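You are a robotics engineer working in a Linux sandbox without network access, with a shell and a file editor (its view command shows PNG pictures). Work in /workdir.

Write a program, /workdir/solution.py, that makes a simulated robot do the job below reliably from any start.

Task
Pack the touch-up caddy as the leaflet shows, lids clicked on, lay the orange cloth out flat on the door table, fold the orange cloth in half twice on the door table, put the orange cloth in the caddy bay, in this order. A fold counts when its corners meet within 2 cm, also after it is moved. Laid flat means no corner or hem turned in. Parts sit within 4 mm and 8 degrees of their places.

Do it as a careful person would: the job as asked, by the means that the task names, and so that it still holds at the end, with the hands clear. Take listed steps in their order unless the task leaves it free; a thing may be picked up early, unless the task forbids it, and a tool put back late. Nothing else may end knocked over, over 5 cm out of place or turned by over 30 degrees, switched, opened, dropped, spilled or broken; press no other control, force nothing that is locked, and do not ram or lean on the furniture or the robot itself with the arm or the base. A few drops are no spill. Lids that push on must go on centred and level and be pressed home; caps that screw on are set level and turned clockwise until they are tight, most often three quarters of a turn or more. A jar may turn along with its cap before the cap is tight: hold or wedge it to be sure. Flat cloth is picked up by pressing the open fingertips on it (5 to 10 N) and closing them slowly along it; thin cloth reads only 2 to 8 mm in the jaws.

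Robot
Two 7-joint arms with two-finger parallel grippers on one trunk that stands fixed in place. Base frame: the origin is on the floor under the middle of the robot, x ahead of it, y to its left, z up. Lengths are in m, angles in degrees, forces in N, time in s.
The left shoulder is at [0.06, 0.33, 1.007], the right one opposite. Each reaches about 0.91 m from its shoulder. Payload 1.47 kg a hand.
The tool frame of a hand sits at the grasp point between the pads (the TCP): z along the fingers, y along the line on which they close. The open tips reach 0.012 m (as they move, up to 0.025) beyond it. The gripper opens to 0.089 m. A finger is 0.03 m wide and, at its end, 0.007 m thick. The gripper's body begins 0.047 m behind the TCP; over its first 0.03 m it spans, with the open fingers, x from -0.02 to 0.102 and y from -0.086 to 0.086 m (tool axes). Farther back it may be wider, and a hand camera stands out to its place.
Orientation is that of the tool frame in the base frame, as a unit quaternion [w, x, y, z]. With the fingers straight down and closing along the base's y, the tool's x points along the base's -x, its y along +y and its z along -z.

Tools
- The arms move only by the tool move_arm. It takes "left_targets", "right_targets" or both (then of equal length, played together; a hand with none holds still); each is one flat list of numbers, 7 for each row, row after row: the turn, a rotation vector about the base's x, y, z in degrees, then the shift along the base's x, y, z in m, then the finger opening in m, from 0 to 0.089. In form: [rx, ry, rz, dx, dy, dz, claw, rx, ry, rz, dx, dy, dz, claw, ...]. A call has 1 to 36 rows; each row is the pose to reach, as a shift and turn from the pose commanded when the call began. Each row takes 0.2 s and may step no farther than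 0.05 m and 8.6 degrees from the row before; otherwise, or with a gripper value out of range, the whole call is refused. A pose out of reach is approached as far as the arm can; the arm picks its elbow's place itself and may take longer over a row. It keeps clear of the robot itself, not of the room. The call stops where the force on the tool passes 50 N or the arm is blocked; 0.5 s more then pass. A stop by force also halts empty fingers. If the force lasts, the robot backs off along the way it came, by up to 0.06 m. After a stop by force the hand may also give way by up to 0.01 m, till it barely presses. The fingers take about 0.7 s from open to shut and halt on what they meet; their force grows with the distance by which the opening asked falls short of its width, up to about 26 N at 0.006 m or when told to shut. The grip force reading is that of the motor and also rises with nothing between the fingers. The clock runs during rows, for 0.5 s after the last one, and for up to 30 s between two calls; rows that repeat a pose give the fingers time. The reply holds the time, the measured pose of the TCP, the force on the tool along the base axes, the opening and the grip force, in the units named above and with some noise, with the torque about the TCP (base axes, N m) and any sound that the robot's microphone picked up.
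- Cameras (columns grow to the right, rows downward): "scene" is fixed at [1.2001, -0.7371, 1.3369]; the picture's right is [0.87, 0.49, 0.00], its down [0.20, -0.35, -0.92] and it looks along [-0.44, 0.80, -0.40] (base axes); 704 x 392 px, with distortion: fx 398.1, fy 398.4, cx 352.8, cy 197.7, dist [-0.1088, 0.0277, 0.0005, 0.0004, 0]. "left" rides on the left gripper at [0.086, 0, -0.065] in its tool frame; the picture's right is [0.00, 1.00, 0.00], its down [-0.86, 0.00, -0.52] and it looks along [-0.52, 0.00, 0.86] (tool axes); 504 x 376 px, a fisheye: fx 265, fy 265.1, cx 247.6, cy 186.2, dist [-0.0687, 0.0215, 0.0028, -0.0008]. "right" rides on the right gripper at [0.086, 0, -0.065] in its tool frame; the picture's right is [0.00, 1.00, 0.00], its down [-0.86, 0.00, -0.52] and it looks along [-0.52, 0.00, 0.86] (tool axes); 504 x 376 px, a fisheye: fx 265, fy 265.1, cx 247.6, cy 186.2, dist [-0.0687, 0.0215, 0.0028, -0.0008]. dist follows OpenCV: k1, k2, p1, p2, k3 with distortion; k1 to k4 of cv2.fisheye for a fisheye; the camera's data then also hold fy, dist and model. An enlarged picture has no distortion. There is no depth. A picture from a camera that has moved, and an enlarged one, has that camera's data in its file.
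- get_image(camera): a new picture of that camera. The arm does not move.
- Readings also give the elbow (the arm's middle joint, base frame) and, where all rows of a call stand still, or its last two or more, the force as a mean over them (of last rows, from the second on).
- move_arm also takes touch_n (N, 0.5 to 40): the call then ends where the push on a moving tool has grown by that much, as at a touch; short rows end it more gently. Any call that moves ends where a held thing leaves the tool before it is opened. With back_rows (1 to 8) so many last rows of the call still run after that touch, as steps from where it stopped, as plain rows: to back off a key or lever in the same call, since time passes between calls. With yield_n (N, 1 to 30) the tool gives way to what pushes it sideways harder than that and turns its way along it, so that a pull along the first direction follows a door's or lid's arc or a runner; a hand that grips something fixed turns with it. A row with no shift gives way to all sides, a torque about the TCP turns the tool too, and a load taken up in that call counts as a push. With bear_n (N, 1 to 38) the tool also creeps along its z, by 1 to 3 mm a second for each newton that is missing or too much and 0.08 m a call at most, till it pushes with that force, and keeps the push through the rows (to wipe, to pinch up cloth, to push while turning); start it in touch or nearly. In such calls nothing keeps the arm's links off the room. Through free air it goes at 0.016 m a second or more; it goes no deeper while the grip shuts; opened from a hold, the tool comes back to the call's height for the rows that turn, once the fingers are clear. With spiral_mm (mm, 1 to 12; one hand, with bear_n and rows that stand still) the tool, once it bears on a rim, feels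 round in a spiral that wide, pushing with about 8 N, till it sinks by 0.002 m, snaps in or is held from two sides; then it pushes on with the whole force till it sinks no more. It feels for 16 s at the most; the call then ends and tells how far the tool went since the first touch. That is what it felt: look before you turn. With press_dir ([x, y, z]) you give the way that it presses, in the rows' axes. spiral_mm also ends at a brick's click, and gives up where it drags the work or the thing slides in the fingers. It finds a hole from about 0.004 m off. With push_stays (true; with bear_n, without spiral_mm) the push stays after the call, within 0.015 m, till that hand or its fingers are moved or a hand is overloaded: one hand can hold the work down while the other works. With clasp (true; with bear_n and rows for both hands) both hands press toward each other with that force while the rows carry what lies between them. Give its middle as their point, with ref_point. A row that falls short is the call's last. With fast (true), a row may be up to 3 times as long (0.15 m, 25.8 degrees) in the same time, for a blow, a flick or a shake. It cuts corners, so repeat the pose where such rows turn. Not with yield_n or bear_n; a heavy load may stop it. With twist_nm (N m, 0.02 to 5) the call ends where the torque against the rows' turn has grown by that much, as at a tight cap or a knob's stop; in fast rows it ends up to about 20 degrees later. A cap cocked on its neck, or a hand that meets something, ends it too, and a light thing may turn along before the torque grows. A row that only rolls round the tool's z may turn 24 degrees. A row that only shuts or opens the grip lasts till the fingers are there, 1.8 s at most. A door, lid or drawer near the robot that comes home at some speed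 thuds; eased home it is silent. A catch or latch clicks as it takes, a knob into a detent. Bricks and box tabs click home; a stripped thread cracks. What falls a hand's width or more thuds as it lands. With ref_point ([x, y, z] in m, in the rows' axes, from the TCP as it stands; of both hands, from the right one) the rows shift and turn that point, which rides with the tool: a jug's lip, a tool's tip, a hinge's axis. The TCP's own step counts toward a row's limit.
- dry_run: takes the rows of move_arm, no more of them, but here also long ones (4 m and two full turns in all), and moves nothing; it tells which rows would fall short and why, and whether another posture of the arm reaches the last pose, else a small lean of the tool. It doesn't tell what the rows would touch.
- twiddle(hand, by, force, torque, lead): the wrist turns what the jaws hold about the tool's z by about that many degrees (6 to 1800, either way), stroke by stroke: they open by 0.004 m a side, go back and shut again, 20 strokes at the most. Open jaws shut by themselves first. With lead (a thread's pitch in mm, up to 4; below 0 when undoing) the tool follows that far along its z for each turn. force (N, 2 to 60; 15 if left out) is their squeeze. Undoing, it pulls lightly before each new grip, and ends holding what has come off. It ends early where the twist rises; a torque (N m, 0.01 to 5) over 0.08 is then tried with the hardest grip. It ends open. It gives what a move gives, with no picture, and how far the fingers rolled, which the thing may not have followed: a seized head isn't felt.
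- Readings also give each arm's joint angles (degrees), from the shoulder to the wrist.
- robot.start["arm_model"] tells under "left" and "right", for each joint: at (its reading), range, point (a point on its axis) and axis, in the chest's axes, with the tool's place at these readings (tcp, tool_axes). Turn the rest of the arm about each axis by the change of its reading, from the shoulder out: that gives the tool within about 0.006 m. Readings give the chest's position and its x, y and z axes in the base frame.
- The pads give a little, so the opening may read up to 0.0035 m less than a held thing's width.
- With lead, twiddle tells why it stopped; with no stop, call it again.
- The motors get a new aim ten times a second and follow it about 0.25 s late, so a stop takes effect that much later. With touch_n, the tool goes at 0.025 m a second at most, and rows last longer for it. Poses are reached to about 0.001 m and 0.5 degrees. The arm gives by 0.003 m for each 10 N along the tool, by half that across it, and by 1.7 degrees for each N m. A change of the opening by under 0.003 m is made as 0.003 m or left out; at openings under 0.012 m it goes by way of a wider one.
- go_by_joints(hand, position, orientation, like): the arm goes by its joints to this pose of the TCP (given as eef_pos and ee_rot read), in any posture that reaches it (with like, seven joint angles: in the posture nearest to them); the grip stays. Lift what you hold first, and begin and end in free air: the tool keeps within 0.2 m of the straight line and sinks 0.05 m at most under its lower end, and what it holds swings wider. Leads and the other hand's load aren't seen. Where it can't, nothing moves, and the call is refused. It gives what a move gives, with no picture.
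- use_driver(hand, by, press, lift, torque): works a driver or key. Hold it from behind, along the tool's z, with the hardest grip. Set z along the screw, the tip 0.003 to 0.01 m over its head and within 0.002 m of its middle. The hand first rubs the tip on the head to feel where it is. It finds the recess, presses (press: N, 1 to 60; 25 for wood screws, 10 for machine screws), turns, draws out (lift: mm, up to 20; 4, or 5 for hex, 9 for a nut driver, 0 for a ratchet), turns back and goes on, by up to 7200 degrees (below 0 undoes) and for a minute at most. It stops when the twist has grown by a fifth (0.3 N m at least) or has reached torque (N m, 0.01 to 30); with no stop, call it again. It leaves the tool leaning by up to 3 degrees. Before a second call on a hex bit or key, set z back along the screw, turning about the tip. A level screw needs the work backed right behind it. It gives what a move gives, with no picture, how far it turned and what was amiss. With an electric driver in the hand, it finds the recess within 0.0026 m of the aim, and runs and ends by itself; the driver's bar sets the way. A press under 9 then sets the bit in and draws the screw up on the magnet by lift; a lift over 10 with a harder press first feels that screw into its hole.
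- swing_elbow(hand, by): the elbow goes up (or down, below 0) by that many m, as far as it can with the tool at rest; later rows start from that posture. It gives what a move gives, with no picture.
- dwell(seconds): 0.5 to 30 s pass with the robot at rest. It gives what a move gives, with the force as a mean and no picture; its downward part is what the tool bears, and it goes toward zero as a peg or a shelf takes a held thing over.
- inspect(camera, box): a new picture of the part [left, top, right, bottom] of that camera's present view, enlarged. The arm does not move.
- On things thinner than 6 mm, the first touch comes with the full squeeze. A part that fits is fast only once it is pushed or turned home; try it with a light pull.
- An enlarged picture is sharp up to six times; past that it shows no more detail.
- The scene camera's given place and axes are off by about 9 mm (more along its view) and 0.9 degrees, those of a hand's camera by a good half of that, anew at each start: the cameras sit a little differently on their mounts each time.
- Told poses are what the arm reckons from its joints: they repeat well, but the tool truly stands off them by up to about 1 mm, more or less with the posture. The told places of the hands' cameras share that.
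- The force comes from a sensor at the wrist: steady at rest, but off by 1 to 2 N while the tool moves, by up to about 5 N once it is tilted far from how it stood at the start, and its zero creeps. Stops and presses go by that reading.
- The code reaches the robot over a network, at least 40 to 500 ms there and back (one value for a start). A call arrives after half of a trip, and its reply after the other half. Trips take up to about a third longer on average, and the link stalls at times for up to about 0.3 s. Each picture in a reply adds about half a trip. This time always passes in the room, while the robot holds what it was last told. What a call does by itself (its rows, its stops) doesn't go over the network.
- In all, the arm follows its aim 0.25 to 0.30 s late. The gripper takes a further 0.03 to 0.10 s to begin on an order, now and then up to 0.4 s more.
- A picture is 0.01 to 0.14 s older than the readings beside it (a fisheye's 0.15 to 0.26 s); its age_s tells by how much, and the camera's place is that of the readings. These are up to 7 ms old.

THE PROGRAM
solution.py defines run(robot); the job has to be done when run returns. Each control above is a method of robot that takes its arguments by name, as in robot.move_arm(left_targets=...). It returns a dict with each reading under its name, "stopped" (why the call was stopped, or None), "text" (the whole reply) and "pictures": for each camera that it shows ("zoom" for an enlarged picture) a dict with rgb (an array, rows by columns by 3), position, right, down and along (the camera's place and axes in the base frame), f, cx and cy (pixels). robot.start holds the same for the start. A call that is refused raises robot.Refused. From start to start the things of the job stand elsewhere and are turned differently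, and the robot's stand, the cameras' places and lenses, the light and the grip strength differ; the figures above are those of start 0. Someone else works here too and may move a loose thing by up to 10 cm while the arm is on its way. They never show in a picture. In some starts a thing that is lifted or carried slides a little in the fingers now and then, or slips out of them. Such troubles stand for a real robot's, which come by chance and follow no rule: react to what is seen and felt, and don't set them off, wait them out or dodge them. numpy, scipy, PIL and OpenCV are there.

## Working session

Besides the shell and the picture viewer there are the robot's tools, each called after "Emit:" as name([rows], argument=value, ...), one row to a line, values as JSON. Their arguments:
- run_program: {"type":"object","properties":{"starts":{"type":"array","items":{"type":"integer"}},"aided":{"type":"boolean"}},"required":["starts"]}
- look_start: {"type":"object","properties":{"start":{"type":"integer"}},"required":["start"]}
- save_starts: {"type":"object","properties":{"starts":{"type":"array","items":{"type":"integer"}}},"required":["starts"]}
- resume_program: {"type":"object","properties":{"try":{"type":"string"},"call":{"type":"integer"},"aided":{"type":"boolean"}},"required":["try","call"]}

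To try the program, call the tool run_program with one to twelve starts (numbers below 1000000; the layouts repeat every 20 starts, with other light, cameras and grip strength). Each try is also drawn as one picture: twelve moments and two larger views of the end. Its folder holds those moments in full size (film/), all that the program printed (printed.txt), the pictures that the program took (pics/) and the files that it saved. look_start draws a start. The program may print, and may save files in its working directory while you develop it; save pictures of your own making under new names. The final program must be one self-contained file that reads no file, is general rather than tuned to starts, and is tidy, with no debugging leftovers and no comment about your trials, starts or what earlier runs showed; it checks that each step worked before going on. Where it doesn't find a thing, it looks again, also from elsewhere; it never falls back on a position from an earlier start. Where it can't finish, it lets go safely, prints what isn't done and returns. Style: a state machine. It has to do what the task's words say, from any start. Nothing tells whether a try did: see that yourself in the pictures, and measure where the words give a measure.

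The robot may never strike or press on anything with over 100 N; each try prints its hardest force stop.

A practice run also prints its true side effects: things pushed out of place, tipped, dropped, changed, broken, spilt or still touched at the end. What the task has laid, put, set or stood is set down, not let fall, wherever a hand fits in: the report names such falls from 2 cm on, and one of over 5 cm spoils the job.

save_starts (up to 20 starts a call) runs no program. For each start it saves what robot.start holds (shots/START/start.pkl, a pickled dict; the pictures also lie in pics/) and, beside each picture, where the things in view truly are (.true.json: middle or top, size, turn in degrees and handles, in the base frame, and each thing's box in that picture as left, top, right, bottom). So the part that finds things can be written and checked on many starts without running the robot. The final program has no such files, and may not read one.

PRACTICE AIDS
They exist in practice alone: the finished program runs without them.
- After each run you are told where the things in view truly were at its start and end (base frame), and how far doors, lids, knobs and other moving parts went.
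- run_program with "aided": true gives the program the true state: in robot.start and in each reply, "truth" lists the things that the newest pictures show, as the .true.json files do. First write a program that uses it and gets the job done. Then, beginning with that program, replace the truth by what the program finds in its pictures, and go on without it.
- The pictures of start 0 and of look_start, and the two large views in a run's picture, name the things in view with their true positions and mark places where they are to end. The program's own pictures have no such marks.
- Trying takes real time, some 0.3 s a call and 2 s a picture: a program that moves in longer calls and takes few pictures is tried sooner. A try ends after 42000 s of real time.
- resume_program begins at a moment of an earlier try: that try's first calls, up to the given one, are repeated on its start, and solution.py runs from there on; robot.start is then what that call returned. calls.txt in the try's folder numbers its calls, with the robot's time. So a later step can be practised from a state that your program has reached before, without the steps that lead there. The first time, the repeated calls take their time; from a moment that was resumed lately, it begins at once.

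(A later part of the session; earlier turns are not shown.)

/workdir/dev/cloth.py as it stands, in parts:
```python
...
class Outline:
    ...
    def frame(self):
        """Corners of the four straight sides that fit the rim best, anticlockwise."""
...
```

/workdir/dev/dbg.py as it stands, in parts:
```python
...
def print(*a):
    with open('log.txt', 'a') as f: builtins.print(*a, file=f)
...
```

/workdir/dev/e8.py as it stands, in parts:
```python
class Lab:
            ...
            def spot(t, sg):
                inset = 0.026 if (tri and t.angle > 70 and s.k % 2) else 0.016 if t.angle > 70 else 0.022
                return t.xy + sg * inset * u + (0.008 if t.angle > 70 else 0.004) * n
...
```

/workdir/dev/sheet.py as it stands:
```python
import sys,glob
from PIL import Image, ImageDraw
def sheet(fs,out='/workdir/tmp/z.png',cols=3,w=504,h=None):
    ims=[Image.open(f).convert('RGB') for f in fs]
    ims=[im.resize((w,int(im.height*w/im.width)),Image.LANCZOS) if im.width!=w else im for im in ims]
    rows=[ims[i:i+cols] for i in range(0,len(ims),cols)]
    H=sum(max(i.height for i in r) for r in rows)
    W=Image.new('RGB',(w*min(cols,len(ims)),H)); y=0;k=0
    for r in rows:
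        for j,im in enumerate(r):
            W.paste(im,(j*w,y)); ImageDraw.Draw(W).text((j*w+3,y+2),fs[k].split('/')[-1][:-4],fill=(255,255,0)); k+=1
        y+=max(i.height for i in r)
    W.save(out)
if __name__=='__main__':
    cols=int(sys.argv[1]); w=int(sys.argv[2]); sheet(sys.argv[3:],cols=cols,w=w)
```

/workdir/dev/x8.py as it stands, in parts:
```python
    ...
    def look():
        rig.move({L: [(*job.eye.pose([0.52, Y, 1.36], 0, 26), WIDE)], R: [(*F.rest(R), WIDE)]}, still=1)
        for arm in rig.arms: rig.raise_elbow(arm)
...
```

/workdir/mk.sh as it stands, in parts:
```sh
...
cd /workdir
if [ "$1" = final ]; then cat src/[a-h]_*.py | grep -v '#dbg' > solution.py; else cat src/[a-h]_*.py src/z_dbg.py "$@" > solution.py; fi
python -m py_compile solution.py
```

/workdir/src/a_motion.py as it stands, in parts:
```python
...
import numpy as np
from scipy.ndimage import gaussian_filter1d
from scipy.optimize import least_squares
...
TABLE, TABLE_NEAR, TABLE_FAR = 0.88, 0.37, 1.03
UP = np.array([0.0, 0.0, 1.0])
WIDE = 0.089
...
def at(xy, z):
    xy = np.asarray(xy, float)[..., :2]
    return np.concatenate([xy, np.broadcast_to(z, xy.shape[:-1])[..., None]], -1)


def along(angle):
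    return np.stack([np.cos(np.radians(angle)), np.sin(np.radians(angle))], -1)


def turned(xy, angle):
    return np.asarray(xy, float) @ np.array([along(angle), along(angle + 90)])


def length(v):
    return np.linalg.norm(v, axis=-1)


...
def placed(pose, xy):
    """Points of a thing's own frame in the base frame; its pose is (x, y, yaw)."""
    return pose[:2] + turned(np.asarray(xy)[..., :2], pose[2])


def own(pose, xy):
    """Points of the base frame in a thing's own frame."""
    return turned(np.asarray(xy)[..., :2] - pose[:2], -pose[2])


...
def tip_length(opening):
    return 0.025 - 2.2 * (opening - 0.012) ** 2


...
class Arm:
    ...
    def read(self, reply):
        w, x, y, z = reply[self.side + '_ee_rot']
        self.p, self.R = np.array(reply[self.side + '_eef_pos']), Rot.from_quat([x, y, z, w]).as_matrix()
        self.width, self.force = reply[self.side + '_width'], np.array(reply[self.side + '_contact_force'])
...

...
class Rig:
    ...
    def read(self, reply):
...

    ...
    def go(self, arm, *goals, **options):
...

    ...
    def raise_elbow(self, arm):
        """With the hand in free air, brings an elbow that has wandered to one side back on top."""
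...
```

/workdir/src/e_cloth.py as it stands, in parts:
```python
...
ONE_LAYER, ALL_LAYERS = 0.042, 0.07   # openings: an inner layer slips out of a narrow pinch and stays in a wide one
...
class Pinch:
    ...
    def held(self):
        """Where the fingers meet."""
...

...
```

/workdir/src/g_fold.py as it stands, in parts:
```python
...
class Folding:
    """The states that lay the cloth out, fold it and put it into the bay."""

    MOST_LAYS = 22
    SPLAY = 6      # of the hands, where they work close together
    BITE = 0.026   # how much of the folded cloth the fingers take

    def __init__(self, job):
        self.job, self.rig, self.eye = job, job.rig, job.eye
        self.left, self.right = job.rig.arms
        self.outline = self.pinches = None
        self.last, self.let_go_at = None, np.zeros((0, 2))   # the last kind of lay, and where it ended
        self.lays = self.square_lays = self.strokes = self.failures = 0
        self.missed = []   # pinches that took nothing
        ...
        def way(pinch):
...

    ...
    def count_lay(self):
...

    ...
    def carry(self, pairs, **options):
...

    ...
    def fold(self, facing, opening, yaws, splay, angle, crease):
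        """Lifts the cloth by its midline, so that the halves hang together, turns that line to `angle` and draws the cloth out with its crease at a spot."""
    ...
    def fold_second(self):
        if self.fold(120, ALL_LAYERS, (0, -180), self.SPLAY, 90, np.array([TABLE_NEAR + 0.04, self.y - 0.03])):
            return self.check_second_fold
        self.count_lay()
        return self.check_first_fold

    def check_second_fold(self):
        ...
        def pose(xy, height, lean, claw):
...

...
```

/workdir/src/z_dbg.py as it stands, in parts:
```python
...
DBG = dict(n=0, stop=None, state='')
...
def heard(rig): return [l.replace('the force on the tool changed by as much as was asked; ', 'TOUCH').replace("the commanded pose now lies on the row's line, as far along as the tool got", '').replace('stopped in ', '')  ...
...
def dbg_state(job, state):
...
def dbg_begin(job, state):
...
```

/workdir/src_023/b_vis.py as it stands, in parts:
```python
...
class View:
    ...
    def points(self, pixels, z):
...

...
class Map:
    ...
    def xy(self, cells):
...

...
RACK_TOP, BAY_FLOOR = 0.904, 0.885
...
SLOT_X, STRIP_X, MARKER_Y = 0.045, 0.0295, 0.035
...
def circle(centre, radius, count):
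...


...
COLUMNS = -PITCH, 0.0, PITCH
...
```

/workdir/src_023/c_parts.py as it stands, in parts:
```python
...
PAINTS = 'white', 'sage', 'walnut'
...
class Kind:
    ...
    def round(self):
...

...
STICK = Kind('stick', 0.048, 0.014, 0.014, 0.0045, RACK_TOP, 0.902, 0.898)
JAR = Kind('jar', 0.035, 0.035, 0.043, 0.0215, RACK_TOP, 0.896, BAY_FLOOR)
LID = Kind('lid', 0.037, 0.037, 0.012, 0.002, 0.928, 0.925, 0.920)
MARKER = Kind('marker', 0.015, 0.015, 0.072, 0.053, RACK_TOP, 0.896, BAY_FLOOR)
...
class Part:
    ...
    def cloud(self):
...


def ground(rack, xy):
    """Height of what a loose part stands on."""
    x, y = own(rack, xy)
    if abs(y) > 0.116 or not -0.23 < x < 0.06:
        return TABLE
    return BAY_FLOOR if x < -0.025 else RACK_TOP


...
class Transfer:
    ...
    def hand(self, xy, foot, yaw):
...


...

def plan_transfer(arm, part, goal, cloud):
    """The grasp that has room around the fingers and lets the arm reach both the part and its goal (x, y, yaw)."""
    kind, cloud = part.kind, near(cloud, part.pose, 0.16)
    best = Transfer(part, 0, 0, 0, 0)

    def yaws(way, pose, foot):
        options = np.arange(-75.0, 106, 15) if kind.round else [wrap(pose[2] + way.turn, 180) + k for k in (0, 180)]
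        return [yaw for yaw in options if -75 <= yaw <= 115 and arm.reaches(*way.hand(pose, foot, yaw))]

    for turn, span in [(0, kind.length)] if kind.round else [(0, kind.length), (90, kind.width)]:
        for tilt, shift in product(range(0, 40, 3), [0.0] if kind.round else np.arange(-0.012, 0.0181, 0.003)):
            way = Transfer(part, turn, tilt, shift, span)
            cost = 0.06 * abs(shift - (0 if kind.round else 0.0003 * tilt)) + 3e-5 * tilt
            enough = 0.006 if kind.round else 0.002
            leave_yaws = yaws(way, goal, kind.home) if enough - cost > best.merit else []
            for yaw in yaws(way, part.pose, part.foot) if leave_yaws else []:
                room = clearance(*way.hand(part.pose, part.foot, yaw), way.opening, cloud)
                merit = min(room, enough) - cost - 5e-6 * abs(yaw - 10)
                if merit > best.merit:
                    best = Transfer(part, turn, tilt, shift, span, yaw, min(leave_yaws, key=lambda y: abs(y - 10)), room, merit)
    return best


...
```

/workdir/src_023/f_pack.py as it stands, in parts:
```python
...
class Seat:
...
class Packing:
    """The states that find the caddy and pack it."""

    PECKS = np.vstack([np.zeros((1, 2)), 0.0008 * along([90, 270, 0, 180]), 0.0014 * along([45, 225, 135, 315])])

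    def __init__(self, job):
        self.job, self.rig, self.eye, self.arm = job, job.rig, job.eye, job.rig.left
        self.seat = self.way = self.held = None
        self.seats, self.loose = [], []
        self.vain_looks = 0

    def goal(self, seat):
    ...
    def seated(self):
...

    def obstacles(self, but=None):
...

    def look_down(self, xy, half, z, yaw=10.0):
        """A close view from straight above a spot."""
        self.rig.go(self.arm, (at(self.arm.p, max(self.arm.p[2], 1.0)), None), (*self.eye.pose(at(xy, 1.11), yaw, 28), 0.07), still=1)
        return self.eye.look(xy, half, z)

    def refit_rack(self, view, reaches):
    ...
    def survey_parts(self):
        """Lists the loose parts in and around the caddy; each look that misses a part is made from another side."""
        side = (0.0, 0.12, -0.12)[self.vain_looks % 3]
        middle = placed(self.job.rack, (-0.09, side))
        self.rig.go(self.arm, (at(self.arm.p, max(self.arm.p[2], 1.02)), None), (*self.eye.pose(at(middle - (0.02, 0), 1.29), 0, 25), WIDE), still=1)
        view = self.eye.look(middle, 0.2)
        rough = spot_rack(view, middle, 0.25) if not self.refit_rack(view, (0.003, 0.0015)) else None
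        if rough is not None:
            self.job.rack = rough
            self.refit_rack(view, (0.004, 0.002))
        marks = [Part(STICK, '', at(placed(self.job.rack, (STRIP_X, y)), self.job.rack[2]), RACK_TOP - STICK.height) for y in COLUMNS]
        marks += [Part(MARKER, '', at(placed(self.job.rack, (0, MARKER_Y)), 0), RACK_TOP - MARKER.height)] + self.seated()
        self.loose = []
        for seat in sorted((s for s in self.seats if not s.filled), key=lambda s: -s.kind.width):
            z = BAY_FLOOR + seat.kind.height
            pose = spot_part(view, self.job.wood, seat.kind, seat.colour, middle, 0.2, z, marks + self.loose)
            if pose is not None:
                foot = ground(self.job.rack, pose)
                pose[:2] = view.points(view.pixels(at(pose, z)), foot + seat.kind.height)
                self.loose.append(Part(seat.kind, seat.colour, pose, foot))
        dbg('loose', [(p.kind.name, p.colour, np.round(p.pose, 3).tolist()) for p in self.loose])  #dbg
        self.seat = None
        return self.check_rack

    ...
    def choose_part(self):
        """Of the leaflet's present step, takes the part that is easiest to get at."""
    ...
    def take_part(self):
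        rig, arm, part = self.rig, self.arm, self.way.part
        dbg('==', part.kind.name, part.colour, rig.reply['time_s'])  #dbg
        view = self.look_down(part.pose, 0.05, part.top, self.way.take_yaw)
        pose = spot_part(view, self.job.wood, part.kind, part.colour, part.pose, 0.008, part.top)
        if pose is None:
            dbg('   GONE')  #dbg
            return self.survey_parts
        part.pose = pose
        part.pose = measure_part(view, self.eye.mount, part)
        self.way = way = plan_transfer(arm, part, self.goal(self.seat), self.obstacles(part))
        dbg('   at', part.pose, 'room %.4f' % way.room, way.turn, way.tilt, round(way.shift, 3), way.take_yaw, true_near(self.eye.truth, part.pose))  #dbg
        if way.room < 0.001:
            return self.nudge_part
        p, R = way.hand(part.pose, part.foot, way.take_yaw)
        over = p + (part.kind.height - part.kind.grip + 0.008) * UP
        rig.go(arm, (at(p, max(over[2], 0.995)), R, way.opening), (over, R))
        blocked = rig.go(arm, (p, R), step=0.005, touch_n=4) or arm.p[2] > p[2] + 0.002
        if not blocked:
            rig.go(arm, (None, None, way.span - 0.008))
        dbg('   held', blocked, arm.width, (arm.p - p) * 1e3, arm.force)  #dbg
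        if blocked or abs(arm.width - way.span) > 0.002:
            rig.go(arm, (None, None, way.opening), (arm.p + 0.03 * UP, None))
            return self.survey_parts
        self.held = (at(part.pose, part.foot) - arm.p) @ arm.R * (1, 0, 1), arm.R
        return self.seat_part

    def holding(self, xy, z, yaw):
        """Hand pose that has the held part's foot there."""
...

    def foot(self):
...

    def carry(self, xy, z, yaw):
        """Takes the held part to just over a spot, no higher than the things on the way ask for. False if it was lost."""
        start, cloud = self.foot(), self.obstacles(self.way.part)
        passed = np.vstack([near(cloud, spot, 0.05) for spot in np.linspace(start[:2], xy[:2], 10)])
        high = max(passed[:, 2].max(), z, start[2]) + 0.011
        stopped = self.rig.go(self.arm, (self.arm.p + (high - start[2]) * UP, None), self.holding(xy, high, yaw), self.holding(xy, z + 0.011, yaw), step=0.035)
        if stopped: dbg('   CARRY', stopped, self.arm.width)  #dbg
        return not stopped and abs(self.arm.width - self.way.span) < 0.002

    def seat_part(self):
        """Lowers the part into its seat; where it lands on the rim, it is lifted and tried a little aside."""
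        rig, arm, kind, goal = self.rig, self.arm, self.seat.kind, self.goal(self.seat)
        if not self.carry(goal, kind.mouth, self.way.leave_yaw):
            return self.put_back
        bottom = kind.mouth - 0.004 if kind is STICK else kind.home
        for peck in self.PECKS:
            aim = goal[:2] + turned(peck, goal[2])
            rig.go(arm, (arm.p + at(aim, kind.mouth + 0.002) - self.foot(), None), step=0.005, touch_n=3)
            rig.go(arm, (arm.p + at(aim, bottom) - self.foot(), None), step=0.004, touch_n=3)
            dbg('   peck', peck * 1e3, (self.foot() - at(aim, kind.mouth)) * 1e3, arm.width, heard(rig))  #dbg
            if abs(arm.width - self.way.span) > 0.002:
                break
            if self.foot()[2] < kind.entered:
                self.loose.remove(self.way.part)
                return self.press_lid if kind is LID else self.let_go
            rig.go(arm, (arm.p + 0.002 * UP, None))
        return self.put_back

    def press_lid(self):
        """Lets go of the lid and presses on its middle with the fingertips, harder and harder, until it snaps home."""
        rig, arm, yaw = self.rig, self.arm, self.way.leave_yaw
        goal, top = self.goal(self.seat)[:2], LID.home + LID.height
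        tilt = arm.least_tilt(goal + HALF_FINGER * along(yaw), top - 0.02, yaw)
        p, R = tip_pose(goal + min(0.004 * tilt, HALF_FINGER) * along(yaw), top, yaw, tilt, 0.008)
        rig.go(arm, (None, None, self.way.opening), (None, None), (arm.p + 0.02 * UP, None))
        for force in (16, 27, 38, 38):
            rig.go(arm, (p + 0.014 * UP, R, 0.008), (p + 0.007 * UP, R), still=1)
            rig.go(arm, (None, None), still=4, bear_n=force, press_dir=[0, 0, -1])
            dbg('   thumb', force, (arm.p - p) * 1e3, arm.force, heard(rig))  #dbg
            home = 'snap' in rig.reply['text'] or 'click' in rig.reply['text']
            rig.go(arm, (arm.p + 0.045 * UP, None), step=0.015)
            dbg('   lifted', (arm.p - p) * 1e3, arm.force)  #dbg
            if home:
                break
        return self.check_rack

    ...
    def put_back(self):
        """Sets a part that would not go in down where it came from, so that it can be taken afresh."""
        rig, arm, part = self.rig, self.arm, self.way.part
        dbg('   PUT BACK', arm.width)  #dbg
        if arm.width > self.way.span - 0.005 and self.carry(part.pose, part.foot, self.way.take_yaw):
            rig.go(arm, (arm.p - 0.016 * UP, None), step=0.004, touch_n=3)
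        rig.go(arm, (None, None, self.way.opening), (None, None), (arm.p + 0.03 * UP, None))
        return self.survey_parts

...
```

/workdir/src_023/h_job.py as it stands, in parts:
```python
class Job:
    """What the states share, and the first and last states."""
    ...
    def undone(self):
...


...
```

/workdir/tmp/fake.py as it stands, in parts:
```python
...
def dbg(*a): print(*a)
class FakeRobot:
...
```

```bash
cd /workdir; python dev/sheet.py 4 420 runs/023_start32/pics/{238,247,249,251,252,260,261,269}_zoom.png; for s in 26 29; do awk '/^> note_place/{exit} {print}' runs/023_start$s/log.txt | grep -E "^==|peck|held|CARRY|  at|seated|rack" | sed -e 's/\[["'"'"'].*$/T/' | cut -c1-150 | sed -n '1,200p' | awk '/jar sage 133|stick white 30/{f=1} f{print; n++} n>26{exit}'; done; awk '/^> note_place/{exit} {print}' runs/023_start32/log.txt | grep -A6 "stick sage 101" | cut -c1-330
```

```text
== jar sage 133.9
   at [0.468 0.613 0.033] room 0.0062 0 3 0.0 15.0 ([0.47, 0.612, 0.906], 90.0, 0)
   held False 0.0344 [-0.169 -0.921  0.364] [0.  0.5 0.1]
   peck [0. 0.] [1.359 1.697 1.495] 0.0344 []
   peck [0.  0.8] [ 1.059  0.097 -0.305] 0.0344 T
   peck [-0.  -0.8] [ 1.119  0.284 -0.413] 0.0344 []
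   peck [0.8 0. ] [ 0.028  0.572 -0.616] 0.0344 T
   peck [-0.8  0. ] [ 0.928  0.172 -1.316] 0.0344 T
   peck [0.99 0.99] [-0.57  -1.006 -1.513] 0.0344 T
   peck [-0.99 -0.99] [1.509 1.274 0.087] 0.0344 []
   peck [-0.99  0.99] [ 0.418 -0.818 -2.016] 0.0344 T
   peck [ 0.99 -0.99] [-0.375  0.054 -1.116] 0.0344 T
   CARRY fell short 0.0344
   rack [ 0.016  0.576 -0.296] 0.67
   rack [ 0.591 -0.347  0.293] 0.96
== jar sage 197.8
   rack [-0.362 -0.285  0.099] 0.76
   rack [ 0.028  0.458 -0.165] 0.98
== jar sage 207.2
   rack [-0.193 -0.496  0.149] 0.74
   rack [ 0.091  0.328 -0.083] 0.98
== jar sage 217.3
   rack [-0.134 -0.454  0.119] 0.75
   rack [ 0.451  0.286 -0.166] 0.98
== jar sage 226.9
   rack [-0.171 -0.154  0.148] 0.72
   rack [-0.075  0.344 -0.164] 0.97
== stick white 30.3
   at [0.59  0.58  0.057] room 0.0026 0 0 -0.0 0.05689988753651676 ([0.59, 0.58, 0.892], 90.0, 0)
   held False 0.048 [-0.61  -0.155 -1.449] [-0.1  0.1 -0.2]
   peck [0. 0.] [ 0.099  0.107 -0.101] 0.048 T
   peck [0.  0.8] [ 0.149 -0.693 -1.2  ] 0.048 T
   peck [-0.  -0.8] [-0.15   0.207 -0.3  ] 0.048 T
   peck [0.8 0. ] [ 0.749 -0.492 -0.2  ] 0.048 T
   peck [-0.8  0. ] [-0.001  0.207 -0.401] 0.048 T
   peck [0.99 0.99] [ 0.559  0.067 -1.3  ] 0.048 T
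   peck [-0.99 -0.99] [ 0.84  -0.403 -0.3  ] 0.048 T
   peck [-0.99  0.99] [-0.012 -0.283 -0.101] 0.048 T
   peck [ 0.99 -0.99] [ 0.06   0.098 -0.3  ] 0.048 T
   rack [-0.662 -0.075  0.04 ] 0.98
   rack [ 0.637 -0.285 -0.055] 1.0
== stick white 74.6
   at [ 0.591  0.579 -0.461] room 0.0032 0 0 -0.0 -0.46078519706881593 ([0.589, 0.58, 0.892], 90.0, 0)
   held False 0.048 [-0.356 -0.54  -0.349] [-0.1 -0.1 -0.1]
   peck [0. 0.] [-0.22   0.731 -0.101] 0.048 T
   peck [0.  0.8] [ 0.48  -0.169 -0.101] 0.048 T
   peck [-0.  -0.8] [-0.819  0.131 -0.101] 0.048 T
   peck [0.8 0. ] [ 0.28   0.431 -0.301] 0.048 T
   peck [-0.8  0. ] [ 0.28   0.13  -0.201] 0.048 T
   peck [0.99 0.99] [ 0.59  -0.612 -2.501] 0.048 []
   rack [ 0.076  0.496 -0.005] 1.0
   seated [ 0.468 -0.666] 0.09796624142506971
== stick sage 103.0
   at [ 0.59   0.647 -0.191] room 0.0141 90 3 -0.0 89.80850209897298 ([0.59, 0.648, 0.892], 90.0, 0)
== stick sage 101.3
   at [ 0.632  0.758 80.468] room 0.0021 0 12 0.015 80.46801232665399 ([0.633, 0.76, 0.887], 171.0, 0)
   held False 0.0396 [1.014 0.11  0.624] [0.  0.2 0.1]
  !move 115.5 {'left': array([ 139.,  139., -195.])} []
   rack [-0.4    0.633 -0.19 ] 0.44
loose [('lid', 'black', [0.534, 0.631, 0.0]), ('jar', 'white', [0.472, 0.699, 0.0]), ('marker', 'walnut', [0.456, 0.719, 0.0]), ('stick', 'sage', [0.698, 0.829, 72.0])]
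   rack [-0.122 -0.465  0.188] 0.95
```

View /workdir/tmp/z.png

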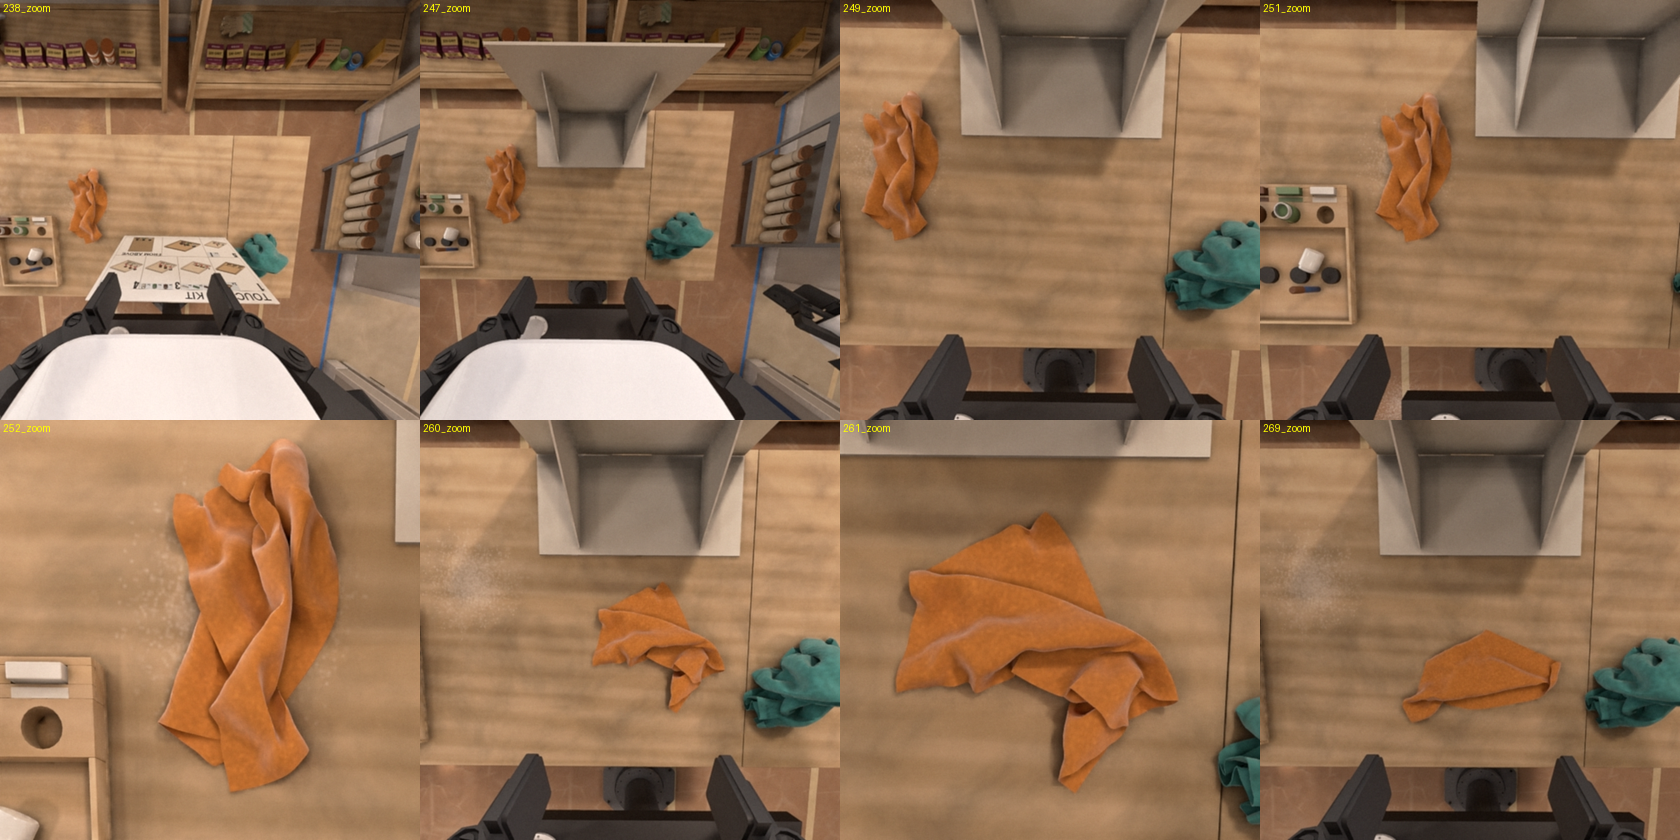

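```bash
cd /workdir; ls runs/023_start32/pics/*zoom.png | sed 's/.*\///;s/_zoom.png//' | tr '\n' ' '; echo; ls runs/023_start22/pics/*zoom.png | sed 's/.*\///;s/_zoom.png//' | tr '\n' ' '; cat runs/023_start32/pics/188_zoom.json | head -c 900
```

```text
007 009 012 015 017 020 023 025 037 038 041 050 053 055 067 068 070 078 081 083 122 123 126 134 136 139 149 150 153 163 164 166 174 177 179 185 188 190 197 199 201 208 210 212 219 221 223 225 226 234 235 238 247 249 251 252 260 261 269 270 280 281 291 292 302 303 313 314 324 325 335 336 346 347 351 357 
007 009 012 014 017 019 022 024 036 037 039 051 052 054 062 064 067 092 093 095 104 106 108 119 120 123 133 135 137 139 142 144 146 148 151 153 154 163 164 166 175 178 180 181 189 190 201 202 212 213 223 224 235 236 246 247 257 258 268 269 279 280 284 290 {"position": [0.6743, 0.6295, 1.1101], "right": [0.1735, -0.9848, -0.0022], "down": [-0.9831, -0.1734, 0.0576], "along": [-0.0571, -0.0078, -0.9983], "f": 225.0, "cx": 252.0, "cy": 269.1, "age_s": 0.231}
```

```bash
cd /workdir; python dev/sheet.py 4 420 runs/023_start32/pics/{177,185,188,190,197,201}_zoom.png runs/023_start22/pics/{104,106}_zoom.png
```

```text
(no output)
```

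View /workdir/tmp/z.png

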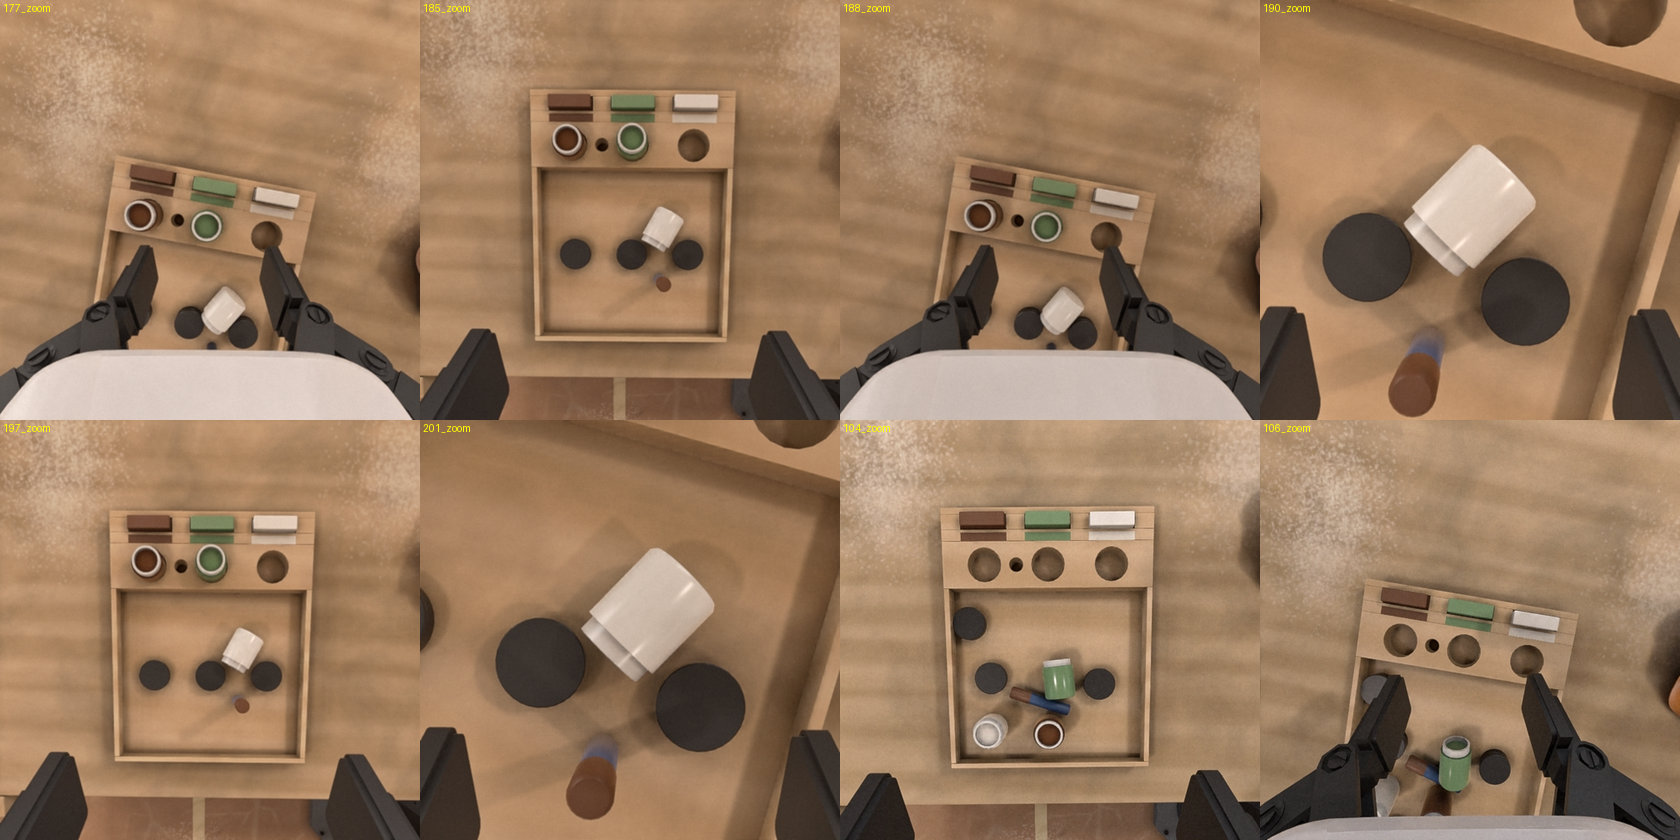

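```bash
cd /workdir; ls runs/023_start32
python - <<'EOF'
p='src/c_parts.py'; s=open(p).read()
s=s.replace('''    x, y = own(rack, xy)
    if abs(y) > 0.116 or not -0.23 < x < 0.06:
        return TABLE
    return BAY_FLOOR if x < -0.025 else RACK_TOP
''','''    x, y = np.moveaxis(own(rack, xy), -1, 0)
    return np.select([(abs(y) > 0.116) | (abs(x + 0.085) > 0.145), x < -0.025], [TABLE, BAY_FLOOR], RACK_TOP)[()]
''')
s=s.replace("leave_yaws = yaws(way, goal, kind.home)","leave_yaws = yaws(way, goal, kind.mouth)")
s=s.replace('''def plan_transfer(''','''class Relief:
    """The heights of the table and of what stands on it, each widened by a margin."""

    CELL, HALF = 0.002, 0.5

    def __init__(self, rack, cloud):
        self.corner = rack[:2] - self.HALF
        count = int(2 * self.HALF / self.CELL)
        heights = ground(rack, self.corner + self.CELL * np.moveaxis(np.indices((count, count)), 0, -1))
        np.maximum.at(heights, self.cells(cloud), cloud[:, 2])
        self.heights = cv2.dilate(heights, cv2.getStructuringElement(cv2.MORPH_ELLIPSE, (7, 7)))

    def cells(self, points):
        return tuple(np.moveaxis(np.clip((points[..., :2] - self.corner) / self.CELL + 0.5, 0, 2 * self.HALF / self.CELL - 1).astype(int), -1, 0))

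    def lift(self, points):
        """How far a body has to rise for its points to be above everything."""
        return (self.heights[self.cells(points)] - points[..., 2]).max(-1)


def hand_points(opening):
    """Points of the fingers, the gripper's body and the wrist in the tool's frame."""
    fingers = [(x, side * (opening / 2 + thick * (0.0075 + 0.5 * behind)), tip_length(opening) - behind)
               for x, side, thick, behind in product((-0.014, 0, 0.014), (-1, 1), (0, 1), np.linspace(0, 0.055, 6))]
    across = np.linspace(-0.086, 0.086, 10)
    return np.array([*fingers, *product(np.linspace(-0.025, 0.105, 8), across, [-0.047]), *product([-0.05], across, np.linspace(-0.075, -0.25, 10))])


def plan_carry(relief, points, start, end, gate):
    """Poses that take a body with these points of the tool's frame from one pose to another, low and around the tall things.

    The way may bend near its start, and at the gate."""
    turn = Rot.from_matrix(end[1] @ start[1].T).as_rotvec()
    asides = [[]] + [[start[0][:2] + far * along(angle)] for far, angle in product((0.03, 0.06), range(0, 360, 30))]
    routes = []
    for aside, gates in product(asides, ([], [gate])):
        corners = np.array([start[0][:2], *aside, *gates, end[0][:2]])
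        run = np.r_[0, np.cumsum(length(np.diff(corners, axis=0)) + 1e-6)]
        shares = np.linspace(0, 1, 2 + int(max(run[-1] / 0.015, length(turn) / 0.13)))
        places = at(np.stack([np.interp(shares * run[-1], run, axis) for axis in corners.T], 1), 0.0)
        turns = Rot.from_rotvec(shares[:, None] * turn).as_matrix() @ start[1]
        body = places[:, None] + points @ turns.transpose(0, 2, 1)
        places[:, 2] = maximum_filter1d(relief.lift(body), 3) + 0.008
        routes.append((((places[:, 2] + body[..., 2].min(1) - TABLE + 0.02) ** 2).sum(), list(zip(places, turns))))
    return min(routes, key=lambda route: route[0])[1]


def plan_transfer(''')
open(p,'w').write(s)
p='src/a_motion.py'; s=open(p).read()
s=s.replace("from scipy.ndimage import gaussian_filter1d","from scipy.ndimage import gaussian_filter1d, maximum_filter1d")
open(p,'w').write(s)

p='src/f_pack.py'; s=open(p).read()
s=s.replace("PECKS = np.vstack([np.zeros((1, 2)), 0.0008 * along([90, 270, 0, 180]), 0.0014 * along([45, 225, 135, 315])])",
"PECKS = np.vstack([np.zeros((1, 2)), 0.0011 * along(np.arange(0, 360, 60)), 0.002 * along(np.arange(15, 360, 36))])")
s=s.replace('''        self.held = (at(part.pose, part.foot) - arm.p) @ arm.R * (1, 0, 1), arm.R
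''','''        self.held = (at(part.pose, part.foot) - arm.p) @ arm.R * (1, 0, 1), arm.R
        self.load = np.vstack([(part.cloud() - arm.p) @ arm.R, hand_points(way.span)])
''')
s=s.replace("self.seat = self.way = self.held = None","self.seat = self.way = self.held = self.load = None")
a=s.index("    def carry(self, xy, z, yaw):"); b=s.index("    def press_lid")
s=s[:a]+'''    def carry(self, xy, z, yaw):
        """Takes the held part to just over a spot, no higher than the things on the way ask for. False if it was lost."""
        arm, rack = self.arm, self.job.rack
        end = self.holding(xy, z + 0.008, yaw)
        gate = end[0][:2] + placed(rack, (-0.065, own(rack, xy)[1])) - xy[:2]
        route = plan_carry(Relief(rack, self.obstacles(self.way.part)), self.load, (arm.p, arm.R), end, gate)
        route = dbg_carry(self, route)  #dbg
        stopped = self.rig.go(arm, *route, step=0.025)
        if stopped: dbg('   CARRY', stopped, self.arm.width)  #dbg
        return not stopped and abs(arm.width - self.way.span) < 0.002

    def seat_part(self):
        """Lowers the part into its seat; where it lands on the rim, it is lifted and tried a little aside."""
        rig, arm, kind, goal = self.rig, self.arm, self.seat.kind, self.goal(self.seat)
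        if not self.carry(goal, kind.mouth, self.way.leave_yaw):
            return self.put_back
        bottom = kind.mouth - 0.004 if kind is STICK else kind.home
        rig.go(arm, self.holding(goal, kind.mouth + 0.002, self.way.leave_yaw), step=0.005, touch_n=3)
        for count, peck in enumerate(self.PECKS):
            aim = goal[:2] + turned(peck, goal[2])
            aside = at(aim - self.foot()[:2], 0)
            if count:
                rig.go(arm, (arm.p + 0.003 * UP, None))
            rig.go(arm, (arm.p + aside, None), (arm.p + aside + (bottom - self.foot()[2]) * UP, None), step=0.004, touch_n=3)
            dbg('   peck', peck * 1e3, (self.foot() - at(goal, kind.mouth)) * 1e3, arm.width, str(heard(rig))[:40])  #dbg
            if abs(arm.width - self.way.span) > 0.002:
                break
            if self.foot()[2] < kind.entered:
                self.loose.remove(self.way.part)
                return self.press_lid if kind is LID else self.let_go
        return self.put_back

'''+s[b:]
s=s.replace('''        if arm.width > self.way.span - 0.005 and self.carry(part.pose, part.foot, self.way.take_yaw):
            rig.go(arm, (arm.p - 0.016 * UP, None), step=0.004, touch_n=3)
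''','''        if arm.width > self.way.span - 0.005 and self.carry(part.pose, part.foot, self.way.take_yaw):
            rig.go(arm, (arm.p + (part.foot - 0.003 - self.foot()[2]) * UP, None), step=0.004, touch_n=3)
''')
s=s.replace('''        view = self.eye.look(middle, 0.2)
''','''        self.rig.raise_elbow(self.arm)
        view = self.eye.look(middle, 0.2)
''')
s=s.replace('''(*self.eye.pose(at(xy, 1.11), yaw, 28), 0.07), still=1)
''','''(*self.eye.pose(at(xy, 1.11), yaw, 28), 0.07), still=1)
        self.rig.raise_elbow(self.arm)
''')
open(p,'w').write(s)

p='src/g_fold.py'; s=open(p).read()
s=s.replace("self.fold(120, ALL_LAYERS, (0, -180), self.SPLAY, 90,","self.fold(120, ALL_LAYERS, (0, -180), 6 * (self.failures % 2), 90,")
s=s.replace("    SPLAY = 6      # of the hands, where they work close together\n","")
s=s.replace('''            return self.check_second_fold
        self.count_lay()
        return self.check_first_fold''','''            return self.check_second_fold
        self.count_lay()
        self.failures += 1
        return self.check_first_fold''')
open(p,'w').write(s)
p='src/z_dbg.py'; s=open(p).read()
s+="def dbg_carry(s, route): return route\n"
open(p,'w').write(s)
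EOF
cat > dev/x9.py <<'EOF'
import traceback
class Dropped(Exception): pass
RNG = None; DROPPED = set()
def dbg_carry(s, route):
    if DBG['state'] != 'seat_part' or not DBG['drops'] or id(s.seat) in DROPPED or RNG.random() > 0.65: return route
    DROPPED.add(id(s.seat)); n = len(route); k = int(n * RNG.uniform(0.15, 1) ** 0.6); wide = s.way.span + 0.005
    dbg('   DROP at row', k, 'of', n, 'route', (np.array([p for p, R in route[::2]]) * 1e3).round().astype(int).tolist())
    s.rig.go(s.arm, *route[:k], *[(*g, wide) for g in (route + route[-1:] * 2)[k:k + 2]], step=0.025); raise Dropped
def collect(job):
    s, rig, eye = job.packing, job.rig, job.eye; part = s.way.part; rig.go(s.arm, (s.arm.p + 0.05 * UP, None)); pics = []; things = {}
    for side in (0, 0.13, -0.13):
        middle = placed(job.rack, (-0.09, 0))
        rig.go(s.arm, (at(s.arm.p, max(s.arm.p[2], 1.02)), None), (*eye.pose(at(middle + (0.03 if side else -0.06, side), 1.27), 0, 25), WIDE), still=1)
        pics.append(eye.look(middle, 0.19).picture)
        if not side: things = eye.truth
    name = {'lid': 'jar lid', 'marker': 'stain marker', 'jar': part.colour + ' touch-up jar', 'stick': part.colour + ' wax stick'}[part.kind.name]
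    known = [p.pose for p in s.seated() + s.loose if p is not part and p.kind is part.kind and p.colour == part.colour]
    t = max([t for t in things if t['name'] == name], key=lambda t: min([length(k[:2] - t['centre'][:2]) for k in known] + [1]))
    dbg('   LANDED', name, t['centre'], t['yaw'], t['tilt'], t['foot_top_z'])
    c = np.array(t['centre']); regular = t['tilt'] < 3 and abs(t['foot_top_z'][0] - ground(job.rack, c)) < 0.002
    for off in [] if regular else [(-0.04, 0), (0.03, 0.07), (0.03, -0.07)]:
        rig.go(s.arm, (*eye.pose(at(c[:2] + off, 1.13), 10, 28), WIDE), still=1); pics.append(eye.look(c, 0.06, c[2]).picture)
    with open('drops.pkl', 'ab') as f: pickle.dump(dict(pics=pics, things=things, t=t, mount=eye.mount, rack=job.rack, wood=job.wood, seats=[(x.kind.name, x.colour, x.spot, x.filled) for x in s.seats]), f)
    return regular
def run(robot):
    global RNG
    job = Job(robot); state = dbg_begin(job, job.get_ready); errors = 0; Folding.MOST_LAYS = 9; folds = 0
    RNG = np.random.default_rng(int(robot.start['pictures']['left']['rgb'].astype(int).sum())); DBG['drops'] = RNG.random() < 0.72; dbg('drops', DBG['drops'])
    while state:
        try:
            dbg_state(job, state)
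            if state.__name__ == 'look_at_cloth' and folds: state = job.standing.bring_back
            folds += state.__name__ == 'fold_second'
            if state.__name__ == 'put_back' and job.rig.left.width < job.packing.way.span - 0.005: dbg('   REAL SLIP'); raise Dropped
            state = state()
        except Dropped:
            s = job.packing; state = s.survey_parts
            try: regular = collect(job)
            except Exception: dbg('ERROR', traceback.format_exc()[-600:]); regular = False
            if not regular:
                s.seats = [x for x in s.seats if x is not s.seat and not (s.seat.kind is JAR and x.kind is LID and x.spot[1] == s.seat.spot[1])]
        except Exception as e:
            dbg('ERROR', traceback.format_exc()[-600:]); errors += 1
            if errors > 2: break
            owner = state.__self__
            state = job.standing.note_place if owner is job.packing and job.wood is not None else job.give_up
    dbg('UNDONE', job.undone(), job.rig.reply['time_s'])
EOF
./mk.sh dev/x9.py; cat > tmp/t6.py <<'EOF'
exec(open('/workdir/tmp/fake.py').read())
import time
job=Job(FakeRobot()); job.rack=np.array([0.655,0.68,0]); s=job.packing; DBG['drops']=False
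cols=list(zip(PAINTS,COLUMNS))
s.seats = ([Seat(STICK, paint, np.array([SLOT_X, y])) for paint, y in cols] + [Seat(JAR, paint, np.array([0, y])) for paint, y in cols] + [Seat(LID, 'black', np.array([0, y])) for y in COLUMNS] + [Seat(MARKER, 'walnut', np.array([0, MARKER_Y]))])
P=lambda k,c,x,y,f=.885:Part(k,c,np.array([x,y,0.]),f)
s.loose=[P(STICK,'white',.59,.68),P(STICK,'sage',.59,.748),P(STICK,'walnut',.59,.612),P(JAR,'white',.47,.748),P(JAR,'sage',.47,.612),P(JAR,'walnut',.47,.68),P(LID,'black',.53,.612),P(LID,'black',.53,.68),P(LID,'black',.53,.748),P(MARKER,'walnut',.5,.646)]
im=np.full((700,700,3),255,np.uint8); px=lambda xy:(int((0.86-xy[1])*2000),int((0.76-xy[0])*2000))
for q in s.obstacles(): cv2.circle(im,px(q),1,(150,150,150))
def dbg_carry(s,route):
    f=np.array([p+R@s.held[0] for p,R in route]); print('   ',len(route),((f[:,2]-.885)*1e3).round().astype(int).tolist())
    c={'stick':(200,0,0),'jar':(0,150,0),'lid':(0,0,0),'marker':(0,0,255)}[s.seat.kind.name]
    for a,b in zip(f,f[1:]): cv2.line(im,px(a),px(b),c,1); cv2.circle(im,px(b),2,c,-1)
    return route
for i in range(10):
    s.choose_part(); w=s.way; part=w.part; a=s.arm; a.p,a.R=w.hand(part.pose,part.foot,w.take_yaw); print(part.kind.name,part.colour,w.tilt,w.take_yaw,w.leave_yaw)
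    s.held=(at(part.pose, part.foot) - a.p) @ a.R * (1, 0, 1), a.R; s.load=np.vstack([(part.cloud() - a.p) @ a.R, hand_points(w.span)])
    s.rig.go=lambda *a,**k:None; t=time.time(); s.carry(s.goal(s.seat),part.kind.mouth,w.leave_yaw); print('   ',round(time.time()-t,2)); s.loose.remove(part); s.seat.filled=True
cv2.imwrite('z.png',im)
EOF
python tmp/t6.py
```

```text
calls.txt
film
film.png
log.txt
pics
printed.txt
see00.png
see01.png
see02.png
see03.png
see04.png
see05.png
see06.png
see07.png
see08.png
see09.png
see10.png
see11.png
solution.py
stick white 6 0.0 0.0
    10 [17, 18, 23, 23, 23, 23, 23, 23, 23, 23]
    0.04
stick sage 24 90.0 90.0
    10 [4, 12, 23, 23, 23, 23, 23, 23, 23, 23]
    0.03
stick walnut 39 90.0 90.0
    14 [4, 4, 4, 15, 15, 23, 23, 23, 23, 23, 23, 23, 23, 23]
    0.04
jar white 0 15.0 15.0
    17 [5, 17, 17, 17, 17, 17, 17, 17, 17, 17, 5, 24, 24, 24, 24, 24, 24]
    0.06
jar sage 3 15.0 15.0
    17 [5, 35, 35, 35, 24, 24, 24, 17, 17, 17, 5, 24, 24, 24, 24, 24, 24]
    0.05
jar walnut 12 0.0 15.0
    15 [5, 5, 5, 17, 17, 17, 17, 17, 17, 5, 24, 24, 24, 24, 24]
    0.05
lid black 0 30.0 15.0
    12 [6, 6, 6, 6, 6, 6, 14, 25, 49, 49, 49, 49]
    0.04
lid black 3 60.0 30.0
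    11 [6, 6, 6, 6, 6, 26, 48, 49, 49, 49, 49]
    0.04
lid black 12 90.0 15.0
    19 [6, 6, 6, 15, 15, 15, 15, 11, 8, 8, 8, 6, 6, 8, 25, 49, 49, 49, 49]
    0.04
marker walnut 9 15.0 15.0
    13 [6, 6, 6, 6, 6, 6, 6, 6, 6, 25, 25, 25, 25]
    0.05
```

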